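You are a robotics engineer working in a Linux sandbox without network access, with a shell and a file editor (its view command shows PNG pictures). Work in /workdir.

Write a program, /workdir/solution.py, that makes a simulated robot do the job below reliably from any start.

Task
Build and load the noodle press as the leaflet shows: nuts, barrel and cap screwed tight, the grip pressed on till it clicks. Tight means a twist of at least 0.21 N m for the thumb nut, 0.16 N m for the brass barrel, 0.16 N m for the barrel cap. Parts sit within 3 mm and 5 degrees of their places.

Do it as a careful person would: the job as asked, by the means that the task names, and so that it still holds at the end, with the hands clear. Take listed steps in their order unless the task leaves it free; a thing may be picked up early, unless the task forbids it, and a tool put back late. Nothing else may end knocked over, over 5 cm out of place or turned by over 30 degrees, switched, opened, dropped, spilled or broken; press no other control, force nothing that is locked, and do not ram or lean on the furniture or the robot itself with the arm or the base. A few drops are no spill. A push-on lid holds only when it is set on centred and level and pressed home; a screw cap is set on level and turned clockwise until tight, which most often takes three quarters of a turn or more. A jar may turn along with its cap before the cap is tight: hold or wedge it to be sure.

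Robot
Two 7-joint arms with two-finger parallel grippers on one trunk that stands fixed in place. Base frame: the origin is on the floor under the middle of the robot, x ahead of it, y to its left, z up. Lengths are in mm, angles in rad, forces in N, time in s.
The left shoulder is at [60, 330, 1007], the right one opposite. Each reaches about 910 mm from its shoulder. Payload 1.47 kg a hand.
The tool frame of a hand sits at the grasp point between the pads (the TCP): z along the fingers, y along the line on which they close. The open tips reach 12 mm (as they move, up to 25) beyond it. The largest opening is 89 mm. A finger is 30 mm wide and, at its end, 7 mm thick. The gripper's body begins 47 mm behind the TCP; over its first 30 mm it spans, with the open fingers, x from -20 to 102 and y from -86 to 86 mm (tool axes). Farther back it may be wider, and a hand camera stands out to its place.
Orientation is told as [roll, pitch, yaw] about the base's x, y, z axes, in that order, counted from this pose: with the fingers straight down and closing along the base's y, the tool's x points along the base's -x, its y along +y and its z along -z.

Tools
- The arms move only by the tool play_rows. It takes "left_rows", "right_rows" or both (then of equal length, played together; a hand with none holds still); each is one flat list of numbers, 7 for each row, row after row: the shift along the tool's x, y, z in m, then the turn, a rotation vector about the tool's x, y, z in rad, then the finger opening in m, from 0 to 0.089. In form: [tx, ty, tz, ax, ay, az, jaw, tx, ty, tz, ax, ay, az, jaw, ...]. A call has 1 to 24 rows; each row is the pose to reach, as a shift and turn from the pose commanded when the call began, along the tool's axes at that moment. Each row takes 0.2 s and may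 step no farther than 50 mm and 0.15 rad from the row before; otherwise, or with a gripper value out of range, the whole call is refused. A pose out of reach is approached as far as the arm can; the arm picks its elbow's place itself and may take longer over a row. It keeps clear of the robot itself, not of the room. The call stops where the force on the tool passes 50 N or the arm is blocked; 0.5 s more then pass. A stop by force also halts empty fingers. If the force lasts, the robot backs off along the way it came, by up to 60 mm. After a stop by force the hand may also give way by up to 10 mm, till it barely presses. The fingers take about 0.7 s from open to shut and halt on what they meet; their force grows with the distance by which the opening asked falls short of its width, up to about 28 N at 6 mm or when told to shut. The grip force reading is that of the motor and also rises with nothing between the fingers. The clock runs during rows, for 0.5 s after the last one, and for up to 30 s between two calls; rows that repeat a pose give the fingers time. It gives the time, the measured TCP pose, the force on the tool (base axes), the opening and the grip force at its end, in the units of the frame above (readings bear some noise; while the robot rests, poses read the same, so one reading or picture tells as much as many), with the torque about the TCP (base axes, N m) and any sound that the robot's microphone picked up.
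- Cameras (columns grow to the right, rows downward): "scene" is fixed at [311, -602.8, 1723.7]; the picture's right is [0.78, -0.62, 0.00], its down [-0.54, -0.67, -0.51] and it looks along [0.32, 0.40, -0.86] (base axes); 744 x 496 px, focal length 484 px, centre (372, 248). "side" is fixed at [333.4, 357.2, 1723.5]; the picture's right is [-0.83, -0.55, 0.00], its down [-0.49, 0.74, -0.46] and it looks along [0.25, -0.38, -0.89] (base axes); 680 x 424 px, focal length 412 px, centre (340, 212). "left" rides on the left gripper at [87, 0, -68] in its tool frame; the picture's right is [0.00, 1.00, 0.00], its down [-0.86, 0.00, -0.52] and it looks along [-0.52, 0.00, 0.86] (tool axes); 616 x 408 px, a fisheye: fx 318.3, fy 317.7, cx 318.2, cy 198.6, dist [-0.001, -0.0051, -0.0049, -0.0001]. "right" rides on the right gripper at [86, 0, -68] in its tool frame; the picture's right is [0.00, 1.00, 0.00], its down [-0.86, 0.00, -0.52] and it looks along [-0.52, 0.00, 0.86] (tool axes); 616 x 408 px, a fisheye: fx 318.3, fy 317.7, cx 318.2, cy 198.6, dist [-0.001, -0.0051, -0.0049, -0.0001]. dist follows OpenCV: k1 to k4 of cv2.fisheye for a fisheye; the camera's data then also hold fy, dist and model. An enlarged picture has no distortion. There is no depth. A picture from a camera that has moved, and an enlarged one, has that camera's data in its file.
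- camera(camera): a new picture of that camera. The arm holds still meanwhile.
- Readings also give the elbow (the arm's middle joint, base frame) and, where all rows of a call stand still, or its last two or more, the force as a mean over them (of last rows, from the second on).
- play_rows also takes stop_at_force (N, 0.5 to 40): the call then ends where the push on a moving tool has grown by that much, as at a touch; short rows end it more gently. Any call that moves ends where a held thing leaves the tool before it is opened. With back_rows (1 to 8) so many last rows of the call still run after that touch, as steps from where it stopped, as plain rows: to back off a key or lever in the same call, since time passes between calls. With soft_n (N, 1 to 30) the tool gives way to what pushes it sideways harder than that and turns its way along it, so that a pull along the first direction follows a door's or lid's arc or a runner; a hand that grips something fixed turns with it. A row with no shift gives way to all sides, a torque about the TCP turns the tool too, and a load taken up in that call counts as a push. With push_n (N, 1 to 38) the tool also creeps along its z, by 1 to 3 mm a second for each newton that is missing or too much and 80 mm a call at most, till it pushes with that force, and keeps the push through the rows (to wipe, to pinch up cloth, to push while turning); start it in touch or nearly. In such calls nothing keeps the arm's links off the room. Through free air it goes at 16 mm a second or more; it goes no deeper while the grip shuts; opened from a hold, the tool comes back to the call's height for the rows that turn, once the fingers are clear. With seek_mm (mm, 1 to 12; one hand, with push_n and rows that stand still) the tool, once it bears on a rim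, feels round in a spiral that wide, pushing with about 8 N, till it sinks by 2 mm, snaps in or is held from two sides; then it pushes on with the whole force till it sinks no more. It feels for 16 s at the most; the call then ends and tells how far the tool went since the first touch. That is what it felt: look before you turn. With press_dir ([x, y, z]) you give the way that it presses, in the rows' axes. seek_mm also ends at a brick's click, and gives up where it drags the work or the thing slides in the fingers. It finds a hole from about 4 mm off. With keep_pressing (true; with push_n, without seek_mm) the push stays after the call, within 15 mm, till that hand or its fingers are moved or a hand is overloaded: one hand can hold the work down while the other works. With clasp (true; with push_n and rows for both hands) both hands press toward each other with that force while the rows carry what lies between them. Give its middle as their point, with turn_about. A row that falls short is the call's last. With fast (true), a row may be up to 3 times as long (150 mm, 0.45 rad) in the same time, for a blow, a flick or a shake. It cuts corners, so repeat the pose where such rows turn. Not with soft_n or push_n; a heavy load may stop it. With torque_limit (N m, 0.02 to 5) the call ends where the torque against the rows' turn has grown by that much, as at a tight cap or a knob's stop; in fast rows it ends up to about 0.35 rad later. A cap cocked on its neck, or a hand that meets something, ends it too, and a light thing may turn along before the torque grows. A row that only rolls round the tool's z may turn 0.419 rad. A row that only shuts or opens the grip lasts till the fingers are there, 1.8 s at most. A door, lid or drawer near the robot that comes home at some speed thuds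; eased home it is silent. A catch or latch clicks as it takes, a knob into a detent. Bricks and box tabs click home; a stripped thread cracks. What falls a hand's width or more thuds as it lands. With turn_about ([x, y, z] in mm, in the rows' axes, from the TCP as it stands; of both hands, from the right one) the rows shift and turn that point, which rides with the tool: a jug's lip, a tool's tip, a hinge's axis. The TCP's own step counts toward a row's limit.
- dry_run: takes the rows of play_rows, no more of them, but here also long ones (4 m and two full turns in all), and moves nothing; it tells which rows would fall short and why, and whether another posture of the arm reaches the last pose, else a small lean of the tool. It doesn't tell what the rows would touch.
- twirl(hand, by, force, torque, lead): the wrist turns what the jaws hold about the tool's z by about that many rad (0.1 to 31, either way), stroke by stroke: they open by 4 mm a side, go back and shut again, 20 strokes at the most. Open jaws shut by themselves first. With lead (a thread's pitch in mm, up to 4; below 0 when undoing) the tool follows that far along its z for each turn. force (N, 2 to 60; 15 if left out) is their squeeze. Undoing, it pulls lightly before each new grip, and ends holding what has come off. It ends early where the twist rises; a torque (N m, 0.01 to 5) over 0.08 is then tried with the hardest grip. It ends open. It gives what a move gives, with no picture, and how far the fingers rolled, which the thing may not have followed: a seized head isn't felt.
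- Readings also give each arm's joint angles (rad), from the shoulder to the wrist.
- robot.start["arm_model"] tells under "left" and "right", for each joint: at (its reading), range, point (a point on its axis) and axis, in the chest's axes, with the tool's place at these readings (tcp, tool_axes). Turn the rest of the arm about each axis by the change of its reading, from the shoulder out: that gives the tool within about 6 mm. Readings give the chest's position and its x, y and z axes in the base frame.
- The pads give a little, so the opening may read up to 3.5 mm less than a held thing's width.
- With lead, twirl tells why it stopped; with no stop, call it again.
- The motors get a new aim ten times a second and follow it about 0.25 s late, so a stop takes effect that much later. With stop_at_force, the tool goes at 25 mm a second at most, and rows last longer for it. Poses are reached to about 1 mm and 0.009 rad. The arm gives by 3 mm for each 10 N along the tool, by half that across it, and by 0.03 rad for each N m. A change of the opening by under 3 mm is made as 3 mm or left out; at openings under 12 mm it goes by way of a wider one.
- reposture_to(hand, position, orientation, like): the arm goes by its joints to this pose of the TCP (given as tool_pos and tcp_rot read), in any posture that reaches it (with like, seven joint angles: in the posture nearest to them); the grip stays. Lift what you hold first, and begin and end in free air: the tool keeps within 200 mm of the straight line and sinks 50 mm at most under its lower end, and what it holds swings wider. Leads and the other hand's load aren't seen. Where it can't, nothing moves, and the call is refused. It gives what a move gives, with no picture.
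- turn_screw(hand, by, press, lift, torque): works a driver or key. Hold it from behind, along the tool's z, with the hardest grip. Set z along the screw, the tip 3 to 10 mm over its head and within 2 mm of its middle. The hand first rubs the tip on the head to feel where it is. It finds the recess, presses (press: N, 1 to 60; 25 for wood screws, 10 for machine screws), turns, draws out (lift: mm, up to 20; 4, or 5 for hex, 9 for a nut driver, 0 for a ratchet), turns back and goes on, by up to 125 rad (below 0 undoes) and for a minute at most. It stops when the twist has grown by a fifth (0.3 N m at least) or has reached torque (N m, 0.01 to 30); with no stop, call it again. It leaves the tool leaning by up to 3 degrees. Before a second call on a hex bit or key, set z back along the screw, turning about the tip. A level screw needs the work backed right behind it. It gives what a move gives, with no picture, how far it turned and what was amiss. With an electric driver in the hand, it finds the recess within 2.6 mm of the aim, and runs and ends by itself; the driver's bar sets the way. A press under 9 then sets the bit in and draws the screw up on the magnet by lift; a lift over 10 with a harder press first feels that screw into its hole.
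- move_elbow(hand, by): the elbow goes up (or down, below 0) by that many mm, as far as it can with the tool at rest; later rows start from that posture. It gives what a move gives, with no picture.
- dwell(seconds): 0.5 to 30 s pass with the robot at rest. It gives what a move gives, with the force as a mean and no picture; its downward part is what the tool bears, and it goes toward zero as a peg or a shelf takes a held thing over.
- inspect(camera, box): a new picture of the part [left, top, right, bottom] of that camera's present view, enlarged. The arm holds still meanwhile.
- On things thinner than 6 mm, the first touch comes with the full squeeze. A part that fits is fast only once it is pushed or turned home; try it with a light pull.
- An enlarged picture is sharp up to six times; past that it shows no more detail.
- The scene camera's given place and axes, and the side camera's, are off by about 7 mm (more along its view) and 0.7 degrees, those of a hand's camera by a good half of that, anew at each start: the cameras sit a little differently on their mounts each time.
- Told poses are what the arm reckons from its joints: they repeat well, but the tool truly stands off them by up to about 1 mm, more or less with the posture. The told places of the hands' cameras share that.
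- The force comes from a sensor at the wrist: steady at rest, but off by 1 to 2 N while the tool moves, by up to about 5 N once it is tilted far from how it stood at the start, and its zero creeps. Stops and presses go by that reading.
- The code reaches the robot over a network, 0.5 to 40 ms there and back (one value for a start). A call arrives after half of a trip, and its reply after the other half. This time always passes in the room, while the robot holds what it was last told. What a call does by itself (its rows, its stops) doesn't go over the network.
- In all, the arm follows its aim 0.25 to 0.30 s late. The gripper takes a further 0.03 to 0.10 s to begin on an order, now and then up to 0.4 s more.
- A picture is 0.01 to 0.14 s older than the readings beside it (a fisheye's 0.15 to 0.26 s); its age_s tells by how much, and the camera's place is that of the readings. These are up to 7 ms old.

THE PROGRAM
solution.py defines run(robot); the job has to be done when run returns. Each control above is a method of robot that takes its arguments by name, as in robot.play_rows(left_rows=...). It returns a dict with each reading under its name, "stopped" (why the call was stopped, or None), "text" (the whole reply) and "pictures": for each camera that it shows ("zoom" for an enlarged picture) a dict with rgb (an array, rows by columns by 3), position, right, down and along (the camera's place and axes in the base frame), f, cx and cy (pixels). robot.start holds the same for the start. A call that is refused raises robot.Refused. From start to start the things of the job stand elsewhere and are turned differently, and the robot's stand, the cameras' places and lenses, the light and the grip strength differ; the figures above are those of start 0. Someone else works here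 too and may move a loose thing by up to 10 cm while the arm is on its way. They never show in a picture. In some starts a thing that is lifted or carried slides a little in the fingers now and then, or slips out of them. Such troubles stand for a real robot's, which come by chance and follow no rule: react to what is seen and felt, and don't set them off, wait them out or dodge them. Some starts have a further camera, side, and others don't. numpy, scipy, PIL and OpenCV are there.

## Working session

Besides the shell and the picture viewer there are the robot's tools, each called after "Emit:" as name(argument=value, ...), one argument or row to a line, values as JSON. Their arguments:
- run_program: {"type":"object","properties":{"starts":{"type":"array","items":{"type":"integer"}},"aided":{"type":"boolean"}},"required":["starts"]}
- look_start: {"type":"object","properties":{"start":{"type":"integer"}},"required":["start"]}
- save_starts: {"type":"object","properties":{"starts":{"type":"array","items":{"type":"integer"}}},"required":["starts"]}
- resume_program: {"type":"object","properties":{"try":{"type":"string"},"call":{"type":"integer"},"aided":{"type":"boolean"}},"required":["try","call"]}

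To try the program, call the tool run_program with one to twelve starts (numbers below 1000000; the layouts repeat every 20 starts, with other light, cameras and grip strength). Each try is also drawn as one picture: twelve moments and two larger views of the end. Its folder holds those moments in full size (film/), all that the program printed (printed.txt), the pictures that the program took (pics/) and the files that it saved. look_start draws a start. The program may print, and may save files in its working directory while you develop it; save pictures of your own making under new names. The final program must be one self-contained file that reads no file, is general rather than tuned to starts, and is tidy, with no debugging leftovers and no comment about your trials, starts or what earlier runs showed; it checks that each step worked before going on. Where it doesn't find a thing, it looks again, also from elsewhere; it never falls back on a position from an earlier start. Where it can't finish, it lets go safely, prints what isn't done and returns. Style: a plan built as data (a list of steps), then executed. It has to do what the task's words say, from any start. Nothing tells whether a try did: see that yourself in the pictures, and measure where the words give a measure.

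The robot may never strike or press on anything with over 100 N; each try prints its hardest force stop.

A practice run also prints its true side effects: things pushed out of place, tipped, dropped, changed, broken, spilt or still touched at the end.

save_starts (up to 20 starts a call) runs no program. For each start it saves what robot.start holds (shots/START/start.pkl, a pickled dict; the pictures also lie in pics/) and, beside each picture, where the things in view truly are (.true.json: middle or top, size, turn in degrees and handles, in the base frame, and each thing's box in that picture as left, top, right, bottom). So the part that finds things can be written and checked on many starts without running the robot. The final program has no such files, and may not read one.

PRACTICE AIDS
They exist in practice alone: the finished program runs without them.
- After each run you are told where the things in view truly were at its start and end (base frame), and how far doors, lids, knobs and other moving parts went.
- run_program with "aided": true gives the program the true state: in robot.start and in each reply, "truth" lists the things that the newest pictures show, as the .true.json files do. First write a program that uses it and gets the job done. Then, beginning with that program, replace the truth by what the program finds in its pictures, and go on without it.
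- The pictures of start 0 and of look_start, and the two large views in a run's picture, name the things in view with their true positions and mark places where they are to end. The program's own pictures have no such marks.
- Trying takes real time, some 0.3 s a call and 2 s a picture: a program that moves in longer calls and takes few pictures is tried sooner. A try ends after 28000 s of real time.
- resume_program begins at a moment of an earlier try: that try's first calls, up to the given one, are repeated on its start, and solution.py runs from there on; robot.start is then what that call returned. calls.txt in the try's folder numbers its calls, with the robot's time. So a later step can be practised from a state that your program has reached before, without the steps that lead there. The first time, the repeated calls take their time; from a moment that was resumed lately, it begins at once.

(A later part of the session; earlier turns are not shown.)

Emit:
run_program(
  starts=[140,155,157,158,161,162,163,164],
  aided=true,
)

```text
start 140: the program ran to its end; ended at 1372 s after 781 calls; force stops 0; side effects: none; picture: runs/038_start140/film.png
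truly, at the start (base frame, mm): press base middle [675.0, -100.0, 799.0], turned -90.0 degrees; catching cup middle [770.0, -299.0, 756.0], turned -97.0 degrees; press yoke middle [666.0, 112.0, 750.0], turned 128.0 degrees; press leg middle [578.0, 302.0, 787.0], turned -98.0 degrees; press leg middle [627.0, 295.0, 787.0], turned -98.0 degrees; press leg middle [677.0, 288.0, 787.0], turned -98.0 degrees; noodle die middle [574.0, -296.0, 748.0], turned -30.0 degrees; dough roll middle [657.0, -289.0, 757.0], turned -127.0 degrees; press plunger middle [650.0, -458.0, 783.0], turned 67.0 degrees; thumb nut middle [810.0, 49.0, 748.0], turned -130.0 degrees; thumb nut middle [523.0, 173.0, 748.0], turned -12.0 degrees; thumb nut middle [828.0, 130.0, 748.0], turned 9.0 degrees; brass barrel middle [538.0, -526.0, 767.0], turned -42.0 degrees; barrel cap middle [656.0, -368.0, 748.0], turned -159.0 degrees; plunger grip middle [886.0, -314.0, 755.0], turned -43.0 degrees
truly, at the end (base frame, mm): press base middle [675.0, -100.0, 799.0], turned -90.0 degrees; catching cup middle [675.0, -100.0, 772.0], turned -154.0 degrees; press yoke middle [666.0, -84.0, 841.0], turned 30.0 degrees; press leg middle [639.0, -37.0, 793.0], turned -120.0 degrees; press leg middle [640.0, -162.0, 793.0], turned -102.0 degrees; press leg middle [748.0, -100.0, 793.0], turned -92.0 degrees; noodle die middle [676.0, -99.0, 852.0], turned -17.0 degrees; dough roll middle [675.0, -99.0, 878.0], turned -116.0 degrees; press plunger middle [675.0, -100.0, 939.0], turned 100.0 degrees; thumb nut middle [639.0, -162.0, 852.0], turned -160.0 degrees; thumb nut middle [639.0, -38.0, 852.0], turned -39.0 degrees; thumb nut middle [747.0, -100.0, 852.0], turned -30.0 degrees; brass barrel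 middle [675.0, -100.0, 882.0], turned -122.0 degrees; barrel cap middle [675.0, -100.0, 918.0], turned 51.0 degrees; plunger grip middle [675.0, -100.0, 986.0], turned -70.0 degrees; green cruet middle [140.0, -860.0, 797.0], turned -180.0 degrees

start 155: the program ran to its end; ended at 1378 s after 836 calls; force stops 0; side effects: none; picture: runs/038_start155/film.png
truly, at the start (base frame, mm): press base middle [704.0, -59.0, 799.0], turned -3.0 degrees; catching cup middle [781.0, -230.0, 756.0], turned 173.0 degrees; press yoke middle [809.0, 166.0, 750.0], turned 104.0 degrees; press leg middle [685.0, 374.0, 787.0], turned -118.0 degrees; press leg middle [729.0, 350.0, 787.0], turned -118.0 degrees; press leg middle [773.0, 327.0, 787.0], turned -118.0 degrees; noodle die middle [517.0, -402.0, 748.0], turned 178.0 degrees; dough roll middle [555.0, -171.0, 757.0], turned -167.0 degrees; press plunger middle [618.0, -458.0, 783.0], turned -32.0 degrees; thumb nut middle [630.0, 173.0, 748.0], turned -41.0 degrees; thumb nut middle [538.0, 119.0, 748.0], turned -118.0 degrees; thumb nut middle [690.0, 98.0, 748.0], turned 76.0 degrees; brass barrel middle [670.0, -274.0, 767.0], turned -105.0 degrees; barrel cap middle [890.0, -396.0, 748.0], turned 10.0 degrees; plunger grip middle [530.0, -94.0, 755.0], turned 121.0 degrees
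truly, at the end (base frame, mm): press base middle [703.0, -59.0, 799.0], turned -3.0 degrees; catching cup middle [702.0, -59.0, 772.0], turned -168.0 degrees; press yoke middle [686.0, -67.0, 841.0], turned 117.0 degrees; press leg middle [638.0, -92.0, 793.0], turned -154.0 degrees; press leg middle [707.0, 12.0, 793.0], turned -117.0 degrees; press leg middle [763.0, -99.0, 793.0], turned -123.0 degrees; noodle die middle [702.0, -59.0, 852.0], turned -152.0 degrees; dough roll middle [703.0, -59.0, 878.0], turned -157.0 degrees; press plunger middle [702.0, -60.0, 939.0], turned 7.0 degrees; thumb nut middle [707.0, 12.0, 852.0], turned -60.0 degrees; thumb nut middle [638.0, -92.0, 852.0], turned -146.0 degrees; thumb nut middle [763.0, -99.0, 852.0], turned 79.0 degrees; brass barrel middle [702.0, -59.0, 882.0], turned -112.0 degrees; barrel cap middle [702.0, -59.0, 918.0], turned 166.0 degrees; plunger grip middle [702.0, -60.0, 986.0], turned 101.0 degrees; green cruet middle [140.0, -810.0, 797.0], turned -180.0 degrees

start 157: the program ran to its end; ended at 1179 s after 711 calls; force stops 0; side effects: none; picture: runs/038_start157/film.png
truly, at the start (base frame, mm): press base middle [477.0, -507.0, 799.0], turned -138.0 degrees; catching cup middle [608.0, -611.0, 756.0], turned 139.0 degrees; press yoke middle [663.0, -354.0, 750.0], turned -84.0 degrees; press leg middle [741.0, -168.0, 787.0], turned -155.0 degrees; press leg middle [762.0, -214.0, 787.0], turned -155.0 degrees; press leg middle [783.0, -259.0, 787.0], turned -155.0 degrees; noodle die middle [332.0, -626.0, 748.0], turned -155.0 degrees; dough roll middle [271.0, -701.0, 757.0], turned -19.0 degrees; press plunger middle [360.0, -431.0, 783.0], turned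 -49.0 degrees; thumb nut middle [505.0, -311.0, 748.0], turned -8.0 degrees; thumb nut middle [572.0, -243.0, 748.0], turned -12.0 degrees; thumb nut middle [624.0, -197.0, 748.0], turned 44.0 degrees; brass barrel middle [152.0, -777.0, 767.0], turned 34.0 degrees; barrel cap middle [503.0, -713.0, 748.0], turned -24.0 degrees; plunger grip middle [236.0, -634.0, 755.0], turned 48.0 degrees
truly, at the end (base frame, mm): press base middle [485.0, -476.0, 799.0], turned -139.0 degrees; catching cup middle [485.0, -478.0, 772.0], turned -68.0 degrees; press yoke middle [497.0, -490.0, 841.0], turned -139.0 degrees; press leg middle [532.0, -531.0, 793.0], turned -136.0 degrees; press leg middle [414.0, -489.0, 793.0], turned -139.0 degrees; press leg middle [510.0, -408.0, 793.0], turned -178.0 degrees; noodle die middle [486.0, -477.0, 852.0], turned -130.0 degrees; dough roll middle [486.0, -476.0, 878.0], turned 22.0 degrees; press plunger middle [485.0, -477.0, 939.0], turned -16.0 degrees; thumb nut middle [415.0, -490.0, 852.0], turned -65.0 degrees; thumb nut middle [509.0, -408.0, 852.0], turned -41.0 degrees; thumb nut middle [532.0, -531.0, 852.0], turned -5.0 degrees; brass barrel middle [485.0, -477.0, 882.0], turned 127.0 degrees; barrel cap middle [485.0, -477.0, 918.0], turned -125.0 degrees; plunger grip middle [485.0, -477.0, 986.0], turned 91.0 degrees

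start 158: the program ran to its end; ended at 1402 s after 813 calls; force stops 0; side effects: none; picture: runs/038_start158/film.png
truly, at the start (base frame, mm): press base middle [676.0, -99.0, 799.0], turned -94.0 degrees; catching cup middle [722.0, -482.0, 756.0], turned 39.0 degrees; press yoke middle [676.0, 107.0, 750.0], turned -86.0 degrees; press leg middle [656.0, 251.0, 787.0], turned -72.0 degrees; press leg middle [703.0, 267.0, 787.0], turned -72.0 degrees; press leg middle [751.0, 282.0, 787.0], turned -72.0 degrees; noodle die middle [569.0, -248.0, 748.0], turned 130.0 degrees; dough roll middle [803.0, -238.0, 757.0], turned -179.0 degrees; press plunger middle [668.0, -385.0, 783.0], turned -180.0 degrees; thumb nut middle [854.0, 10.0, 748.0], turned -112.0 degrees; thumb nut middle [533.0, -91.0, 748.0], turned 42.0 degrees; thumb nut middle [511.0, 282.0, 748.0], turned 129.0 degrees; brass barrel middle [550.0, -408.0, 767.0], turned -140.0 degrees; barrel cap middle [855.0, -375.0, 748.0], turned -137.0 degrees; plunger grip middle [711.0, -282.0, 755.0], turned -54.0 degrees
truly, at the end (base frame, mm): press base middle [675.0, -101.0, 799.0], turned -96.0 degrees; catching cup middle [675.0, -99.0, 772.0], turned 96.0 degrees; press yoke middle [693.0, -102.0, 841.0], turned -95.0 degrees; press leg middle [645.0, -35.0, 793.0], turned -98.0 degrees; press leg middle [633.0, -159.0, 793.0], turned -106.0 degrees; press leg middle [747.0, -107.0, 793.0], turned -74.0 degrees; noodle die middle [675.0, -100.0, 852.0], turned 138.0 degrees; dough roll middle [674.0, -101.0, 878.0], turned -165.0 degrees; press plunger middle [675.0, -100.0, 939.0], turned -151.0 degrees; thumb nut middle [747.0, -108.0, 852.0], turned 156.0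 degrees; thumb nut middle [646.0, -35.0, 852.0], turned 66.0 degrees; thumb nut middle [633.0, -159.0, 852.0], turned 63.0 degrees; brass barrel middle [675.0, -100.0, 882.0], turned -114.0 degrees; barrel cap middle [675.0, -100.0, 918.0], turned 34.0 degrees; plunger grip middle [675.0, -100.0, 986.0], turned -36.0 degrees; green cruet middle [140.0, -860.0, 797.0], turned -180.0 degrees

start 161: the program ran to its end; ended at 2200 s after 1070 calls; force stops 0; side effects: none; picture: runs/038_start161/film.png
truly, at the start (base frame, mm): press base middle [422.0, -503.0, 799.0], turned -131.0 degrees; catching cup middle [598.0, -573.0, 756.0], turned 46.0 degrees; press yoke middle [698.0, -447.0, 750.0], turned 149.0 degrees; press leg middle [704.0, -201.0, 787.0], turned -132.0 degrees; press leg middle [741.0, -234.0, 787.0], turned -132.0 degrees; press leg middle [779.0, -267.0, 787.0], turned -132.0 degrees; noodle die middle [567.0, -303.0, 748.0], turned -176.0 degrees; dough roll middle [484.0, -682.0, 757.0], turned -113.0 degrees; press plunger middle [346.0, -785.0, 783.0], turned -135.0 degrees; thumb nut middle [549.0, -399.0, 748.0], turned 56.0 degrees; thumb nut middle [458.0, -321.0, 748.0], turned -163.0 degrees; thumb nut middle [623.0, -170.0, 748.0], turned -30.0 degrees; brass barrel middle [323.0, -669.0, 767.0], turned 12.0 degrees; barrel cap middle [46.0, -660.0, 748.0], turned -152.0 degrees; plunger grip middle [135.0, -760.0, 755.0], turned -110.0 degrees
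truly, at the end (base frame, mm): press base middle [416.0, -502.0, 799.0], turned -131.0 degrees; catching cup middle [417.0, -504.0, 772.0], turned -162.0 degrees; press yoke middle [400.0, -509.0, 841.0], turned 109.0 degrees; press leg middle [430.0, -432.0, 793.0], turned -119.0 degrees; press leg middle [471.0, -550.0, 793.0], turned -125.0 degrees; press leg middle [349.0, -526.0, 793.0], turned -171.0 degrees; noodle die middle [417.0, -504.0, 852.0], turned 155.0 degrees; dough roll middle [417.0, -502.0, 878.0], turned -138.0 degrees; press plunger middle [416.0, -503.0, 939.0], turned -105.0 degrees; thumb nut middle [430.0, -432.0, 852.0], turned 35.0 degrees; thumb nut middle [471.0, -550.0, 852.0], turned 164.0 degrees; thumb nut middle [348.0, -526.0, 852.0], turned -94.0 degrees; brass barrel middle [417.0, -503.0, 882.0], turned 129.0 degrees; barrel cap middle [46.0, -660.0, 748.0], turned -152.0 degrees; plunger grip middle [135.0, -760.0, 755.0], turned -110.0 degrees
trouble: the cup does not go into its place
trouble: the cup does not sit in its place
trouble: the cup does not sit in its place
trouble: the dough slipped out of the fingers
trouble: the cap is not where it was
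trouble: the cap cannot be taken where it lies
trouble: the cap is not where it was
trouble: the cap is nowhere to be seen
trouble: the cap is nowhere to be seen
Stopped because the cap is nowhere to be seen. Not done: cap, grip.

start 162: the program ran to its end; ended at 1384 s after 808 calls; force stops 0; side effects: none; picture: runs/038_start162/film.png
truly, at the start (base frame, mm): press base middle [675.0, -150.0, 799.0], turned -90.0 degrees; catching cup middle [794.0, -339.0, 756.0], turned -130.0 degrees; press yoke middle [703.0, 67.0, 750.0], turned -81.0 degrees; press leg middle [616.0, 245.0, 787.0], turned -80.0 degrees; press leg middle [665.0, 253.0, 787.0], turned -80.0 degrees; press leg middle [714.0, 262.0, 787.0], turned -80.0 degrees; noodle die middle [543.0, -101.0, 748.0], turned -107.0 degrees; dough roll middle [789.0, -450.0, 757.0], turned -126.0 degrees; press plunger middle [534.0, -304.0, 783.0], turned 137.0 degrees; thumb nut middle [549.0, 51.0, 748.0], turned -28.0 degrees; thumb nut middle [544.0, 109.0, 748.0], turned 155.0 degrees; thumb nut middle [517.0, 251.0, 748.0], turned -116.0 degrees; brass barrel middle [602.0, -467.0, 767.0], turned 11.0 degrees; barrel cap middle [826.0, -140.0, 748.0], turned -158.0 degrees; plunger grip middle [649.0, -596.0, 755.0], turned 130.0 degrees
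truly, at the end (base frame, mm): press base middle [668.0, -177.0, 799.0], turned -90.0 degrees; catching cup middle [669.0, -177.0, 772.0], turned -67.0 degrees; press yoke middle [687.0, -177.0, 841.0], turned -90.0 degrees; press leg middle [632.0, -115.0, 793.0], turned -108.0 degrees; press leg middle [632.0, -240.0, 793.0], turned -159.0 degrees; press leg middle [740.0, -177.0, 793.0], turned -59.0 degrees; noodle die middle [670.0, -177.0, 852.0], turned -114.0 degrees; dough roll middle [669.0, -178.0, 878.0], turned -97.0 degrees; press plunger middle [668.0, -177.0, 939.0], turned 4.0 degrees; thumb nut middle [632.0, -115.0, 852.0], turned -77.0 degrees; thumb nut middle [632.0, -240.0, 852.0], turned 104.0 degrees; thumb nut middle [740.0, -177.0, 852.0], turned -163.0 degrees; brass barrel middle [669.0, -177.0, 882.0], turned -134.0 degrees; barrel cap middle [669.0, -177.0, 918.0], turned 111.0 degrees; plunger grip middle [668.0, -177.0, 986.0], turned 172.0 degrees; green cruet middle [140.0, -910.0, 797.0], turned -180.0 degrees

start 163: the program ran to its end; ended at 1243 s after 752 calls; force stops 0; side effects: none; picture: runs/038_start163/film.png
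truly, at the start (base frame, mm): press base middle [662.0, -65.0, 799.0], turned 89.0 degrees; catching cup middle [763.0, -239.0, 756.0], turned 6.0 degrees; press yoke middle [693.0, 160.0, 750.0], turned -90.0 degrees; press leg middle [644.0, 350.0, 787.0], turned -118.0 degrees; press leg middle [688.0, 326.0, 787.0], turned -118.0 degrees; press leg middle [732.0, 302.0, 787.0], turned -118.0 degrees; noodle die middle [781.0, -325.0, 748.0], turned -166.0 degrees; dough roll middle [658.0, -410.0, 757.0], turned 57.0 degrees; press plunger middle [660.0, -302.0, 783.0], turned -159.0 degrees; thumb nut middle [847.0, -59.0, 748.0], turned 8.0 degrees; thumb nut middle [793.0, 77.0, 748.0], turned -91.0 degrees; thumb nut middle [591.0, 208.0, 748.0], turned 115.0 degrees; brass barrel middle [749.0, -411.0, 767.0], turned 98.0 degrees; barrel cap middle [551.0, -287.0, 748.0], turned -52.0 degrees; plunger grip middle [547.0, -377.0, 755.0], turned -113.0 degrees; green cruet middle [140.0, -810.0, 797.0], turned -180.0 degrees
truly, at the end (base frame, mm): press base middle [661.0, -64.0, 799.0], turned 89.0 degrees; catching cup middle [660.0, -63.0, 772.0], turned 108.0 degrees; press yoke middle [670.0, -48.0, 841.0], turned -31.0 degrees; press leg middle [589.0, -62.0, 793.0], turned -166.0 degrees; press leg middle [698.0, -1.0, 793.0], turned -137.0 degrees; press leg middle [696.0, -127.0, 793.0], turned -150.0 degrees; noodle die middle [661.0, -63.0, 852.0], turned -174.0 degrees; dough roll middle [661.0, -64.0, 878.0], turned 88.0 degrees; press plunger middle [661.0, -64.0, 939.0], turned -138.0 degrees; thumb nut middle [696.0, -126.0, 852.0], turned 14.0 degrees; thumb nut middle [698.0, -2.0, 852.0], turned -112.0 degrees; thumb nut middle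 [589.0, -63.0, 852.0], turned 75.0 degrees; brass barrel middle [661.0, -63.0, 882.0], turned 142.0 degrees; barrel cap middle [661.0, -63.0, 918.0], turned 154.0 degrees; plunger grip middle [661.0, -64.0, 986.0], turned -82.0 degrees; green cruet middle [140.0, -810.0, 797.0], turned -180.0 degrees
trouble: the fingers did not shut on the dough

start 164: the program ran to its end; ended at 1392 s after 817 calls; force stops 0; side effects: none; picture: runs/038_start164/film.png
truly, at the start (base frame, mm): press base middle [687.0, -43.0, 799.0], turned -1.0 degrees; catching cup middle [832.0, -230.0, 756.0], turned 72.0 degrees; press yoke middle [808.0, 165.0, 750.0], turned -118.0 degrees; press leg middle [615.0, 349.0, 787.0], turned -103.0 degrees; press leg middle [663.0, 338.0, 787.0], turned -103.0 degrees; press leg middle [712.0, 327.0, 787.0], turned -103.0 degrees; noodle die middle [543.0, -76.0, 748.0], turned 69.0 degrees; dough roll middle [555.0, -361.0, 757.0], turned 16.0 degrees; press plunger middle [570.0, -476.0, 783.0], turned -154.0 degrees; thumb nut middle [546.0, 20.0, 748.0], turned -77.0 degrees; thumb nut middle [544.0, 299.0, 748.0], turned -39.0 degrees; thumb nut middle [837.0, 314.0, 748.0], turned -41.0 degrees; brass barrel middle [647.0, -288.0, 767.0], turned 156.0 degrees; barrel cap middle [548.0, -241.0, 748.0], turned -66.0 degrees; plunger grip middle [768.0, -426.0, 755.0], turned -24.0 degrees; peg board middle [663.0, 338.0, 754.0], turned -103.0 degrees
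truly, at the end (base frame, mm): press base middle [686.0, -45.0, 799.0], turned -2.0 degrees; catching cup middle [686.0, -46.0, 772.0], turned 125.0 degrees; press yoke middle [700.0, -55.0, 841.0], turned -122.0 degrees; press leg middle [622.0, -79.0, 793.0], turned -148.0 degrees; press leg middle [688.0, 27.0, 793.0], turned -140.0 degrees; press leg middle [747.0, -84.0, 793.0], turned -155.0 degrees; noodle die middle [686.0, -46.0, 852.0], turned 61.0 degrees; dough roll middle [686.0, -44.0, 878.0], turned 42.0 degrees; press plunger middle [686.0, -45.0, 939.0], turned -113.0 degrees; thumb nut middle [622.0, -79.0, 852.0], turned -98.0 degrees; thumb nut middle [688.0, 27.0, 852.0], turned -70.0 degrees; thumb nut middle [747.0, -83.0, 852.0], turned -81.0 degrees; brass barrel middle [685.0, -45.0, 882.0], turned -100.0 degrees; barrel cap middle [685.0, -45.0, 918.0], turned -178.0 degrees; plunger grip middle [686.0, -45.0, 986.0], turned 8.0 degrees; green cruet middle [140.0, -810.0, 797.0], turned -180.0 degrees
trouble: the cup cannot be taken where it lies
```

```bash
cd /workdir; L=runs/038_start161/log.txt; awk '/==== step 0/,/==== step 1$/' $L | grep "grasp\|hold\|rests\|TROUBLE\|confirm\|SLID" | cut -c1-150; grep -A1 "grasp dough\|hold dough" $L | cut -c1-140| head -8; awk '/==== step 12/,0' $L | grep "cap" | grep -v "found cap$"| cut -c1-150 | head -16; grep -B5 TROUBLE runs/038_start163/log.txt | cut -c1-170; grep -B7 TROUBLE runs/038_start164/log.txt | cut -c1-170
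```

```text
[82 172s]   grasp cup gap 80.0 grip 27.6 force [-0.2  0.2  0.1] off [ 0.36 -0.35 -0.75]
[84 174s]   hold cup gap 80.0 (belief-truth [ 1.  -0.6 -0.2] z[774.0, 805.0] yaw 46.0 tilt 0)
[88 178s]   hold cup gap 79.5 (belief-truth [ 2.  -1.8  0.7] z[877.0, 918.0] yaw 76.0 tilt 5)
[95 193s]   rests at [ 0.16  0.39 19.4 ] short 3.4
[101 198s]   hold cup gap 79.5 (belief-truth [ 2.2 -1.4  1. ] z[878.0, 919.0] yaw 78.0 tilt 5)
[107 211s]   rests at [-1.64  0.56 20.9 ] short 4.9
[110 231s]   sought; rests at [ 1.56  4.49 20.8 ] short 4.8
[116 236s]   hold cup gap 79.2 (belief-truth [ 2.4 -1.8  0.8] z[874.0, 921.0] yaw 78.0 tilt 8)
[122 250s]   rests at [ 0.99 -0.9  20.8 ] short 4.8
[125 269s]   sought; rests at [ 3.73  3.61 20.6 ] short 4.6
[131 274s]   hold cup gap 78.9 (belief-truth [ 1.4 -2.6  0.6] z[875.0, 921.0] yaw 78.0 tilt 8)
[137 288s]   rests at [ 1.09  0.94 20.4 ] short 4.4
[140 307s]   sought; rests at [-4.18  5.66 20.5 ] short 4.5
[142 311s] TROUBLE the cup does not go into its place
[149 322s]   hold cup gap 78.9 (belief-truth [-1.4 -1.   0.5] z[762.0, 808.0] yaw -33.0 tilt 8)
[161 340s]   grasp cup gap 79.5 grip 27.6 force [-0.1  0.1 -0.3] off [ 0.34  0.23 -0.05]
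[163 342s]   hold cup gap 79.5 (belief-truth [ 0.3 -1.6  0.3] z[775.0, 806.0] yaw -33.0 tilt 0)
[168 349s]   SLID cup [-1.   -1.31 -0.12] 0.71
[168 349s]   hold cup gap 79.5 (belief-truth [ 2.4 -0.  -0.2] z[882.0, 913.0] yaw 79.0 tilt 0)
[173 362s]   rests at [ 0.11 -0.32 16.09] short 0.1
[177 366s]   confirm cup [-1.27 -2.03] 0.77 (belief-truth [ 2.5  0.1 -0.5] z[756.0, 787.0] yaw 79.0 tilt 0)
[180 370s]   confirm cup [-0.99 -2.39] 0.89 (belief-truth [ 2.   0.1 -0.5] z[756.0, 787.0] yaw 79.0 tilt 0)
[183 374s]   confirm cup [-1.24 -2.25] 0.57 (belief-truth [ 2.2  0.1 -0.5] z[756.0, 787.0] yaw 79.0 tilt 0)
[187 381s]   confirm cup [-1.28 -2.28] 0.68 (belief-truth [ 2.2  0.2 -0.5] z[756.0, 787.0] yaw 79.0 tilt 0)
[187 381s] TROUBLE the cup does not sit in its place
[195 395s]   grasp cup gap 80.3 grip 27.8 force [-0.7  0.5 -0.1] off [ 0.05 -0.07  0.25]
[197 397s]   hold cup gap 80.3 (belief-truth [ 0.3 -1.   0.4] z[791.0, 822.0] yaw 79.0 tilt 0)
[201 402s]   hold cup gap 80.3 (belief-truth [1.2 0.3 0.3] z[882.0, 914.0] yaw -42.0 tilt 0)
[206 414s]   rests at [ 0.37 -0.69 16.2 ] short 0.2
[210 419s]   confirm cup [-0.43 -2.35] 0.77 (belief-truth [ 1.2  0.2 -0.5] z[756.0, 787.0] yaw -41.0 tilt 0)
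[213 422s]   confirm cup [-0.25 -2.21] 0.7 (belief-truth [ 1.1  0.3 -0.5] z[756.0, 787.0] yaw -41.0 tilt 0)
[216 427s]   confirm cup [-0.41 -1.98] 0.5 (belief-truth [ 1.2  0.1 -0.5] z[756.0, 787.0] yaw -41.0 tilt 0)
[220 434s]   confirm cup [-0.47 -2.17] 0.7 (belief-truth [ 1.4  0.1 -0.5] z[756.0, 787.0] yaw -41.0 tilt 0)
[220 434s] TROUBLE the cup does not sit in its place
[228 448s]   grasp cup gap 81.5 grip 27.9 force [-0.1  0.   0.1] off [-0.24  0.02  0.25]
[230 450s]   hold cup gap 81.5 (belief-truth [ 0.6 -0.5 -0. ] z[791.0, 822.0] yaw -41.0 tilt 0)
[234 455s]   hold cup gap 81.5 (belief-truth [ 0.6 -0.3  0.6] z[882.0, 914.0] yaw -162.0 tilt 0)
[239 467s]   rests at [ 1.04  0.2  16.4 ] short 0.4
[243 471s]   confirm cup [ 0.69 -1.89] 0.89 (belief-truth [-0.1  0.4 -0.5] z[756.0, 787.0] yaw -162.0 tilt 0)
[246 475s]   confirm cup [ 0.99 -1.57] 0.74 (belief-truth [-0.1  0.2 -0.5] z[756.0, 787.0] yaw -162.0 tilt 0)
[737 1356s]   grasp dough gap 35.7 grip 0.0 force [ 0.1 -0.2  0. ] off [ 0.14 -0.45 -0.04]
[740 1358s]   hold dough gap 35.7 (belief-truth [ 0.5 -1.2 35.5] z[740.0, 775.0] yaw -111.0 tilt 0)
[741 1363s]   travel right [ 401. -496.  988.] joints [-0.12 -0.33 -0.29  2.3  -0.1   1.16  0.12] off [ 0.3  0.1 -0.5]
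--
[766 1395s]   grasp dough gap 34.8 grip 0.1 force [ 0.  -0.5 -0.2] off [ 0.27 -0.19  0.16]
[769 1397s]   hold dough gap 35.1 (belief-truth [ 0.6 -0.8  0. ] z[774.0, 809.0] yaw -111.0 tilt 0)
[770 1402s]   travel right [ 402. -496.  988.] joints [-1.32 -0.45  0.76  2.29  0.32  1.21 -0.25] off [ 0.1 -0.3  0.5]
--
[851 1507s] pick cap right cost 23 swing, tilt [-40.   0.]
[853 1513s]   update cap [-13.9   2.4] 0.0
[853 1513s]   gone cap
[853 1513s] TROUBLE the cap is not where it was
[874 1562s] found cap [ 461. -232.  768.] 90 0.59
[876 1568s]   update cap [12.3 27.8] 0.1
[876 1568s]   gone cap
[882 1584s] found cap [ 711. -259.  758.] 8 0.53
[884 1593s]   update cap [ -3.5 -11.7] 0.0
[884 1593s]   gone cap [ 734. -206.  776.] 0.49
[884 1593s] pick cap right cost 80 swing, tilt [39. 60.]
[887 1605s]   update cap [-0.1 18.1] 0.01
[887 1605s]   gone cap [ 768. -241.  777.] 0.48
[888 1605s]   examine cap 0.26 [0.22] 81 (belief-truth [712.8 426.8  28.9] z[740.0, 756.0] yaw -152.0 tilt 0)
[889 1605s]   measure cap [ 1.3 -1.6] 0.24 (belief-truth [723.5 417.3  28.9] z[740.0, 756.0] yaw -152.0 tilt 0)
[889 1605s] TROUBLE the cap cannot be taken where it lies
[571 964s]   update grip [-0.8 -0.2] 0.78
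[572 964s]   measure dough [-0.1 -0. ] 0.88 (belief-truth [-0.9  0.1  0.4] z[740.0, 775.0] yaw 57.0 tilt 0)
[573 966s]   travel right [ 657. -410.  804.] joints [-0.23  0.64  0.12  1.64 -0.09  0.88  0.06] off [ 0.3  0.2 -0.1]
[574 966s]   measure dough [ 0.  -0.2] 0.86 (belief-truth [-0.9 -0.   0.4] z[740.0, 775.0] yaw 57.0 tilt 0)
[577 970s]    > play_rows stopped in row 3 (right hand): the held thing left the tool; the commanded pose is now the measured one
[577 970s] TROUBLE the fingers did not shut on the dough
[36 80s]   measure cup [-0.2  0.1] 0.01 (belief-truth [ -3.6 -55.8  -0.5] z[740.0, 771.0] yaw 75.0 tilt 0)
[36 80s] pick cup right cost 61 swing, tilt [ 0. 20.]
[37 82s]   travel right [ 832. -231.  873.] joints [ 0.08  0.99  0.09  0.94 -0.1   0.87  0.05] off [-1.   0.5  0.5]
[38 82s]   update cup [-30.4 -18.5] 0.0
[38 82s]   update grip [-0.2  0.2] 0.75
[38 82s]   gone cup [ 835. -175.  755.] 0.76
[39 82s]   measure cup [-0.2  0.2] 0.89 (belief-truth [-0.4 -0.2 -0.5] z[740.0, 771.0] yaw 75.0 tilt 0)
[39 82s] TROUBLE the cup cannot be taken where it lies
```

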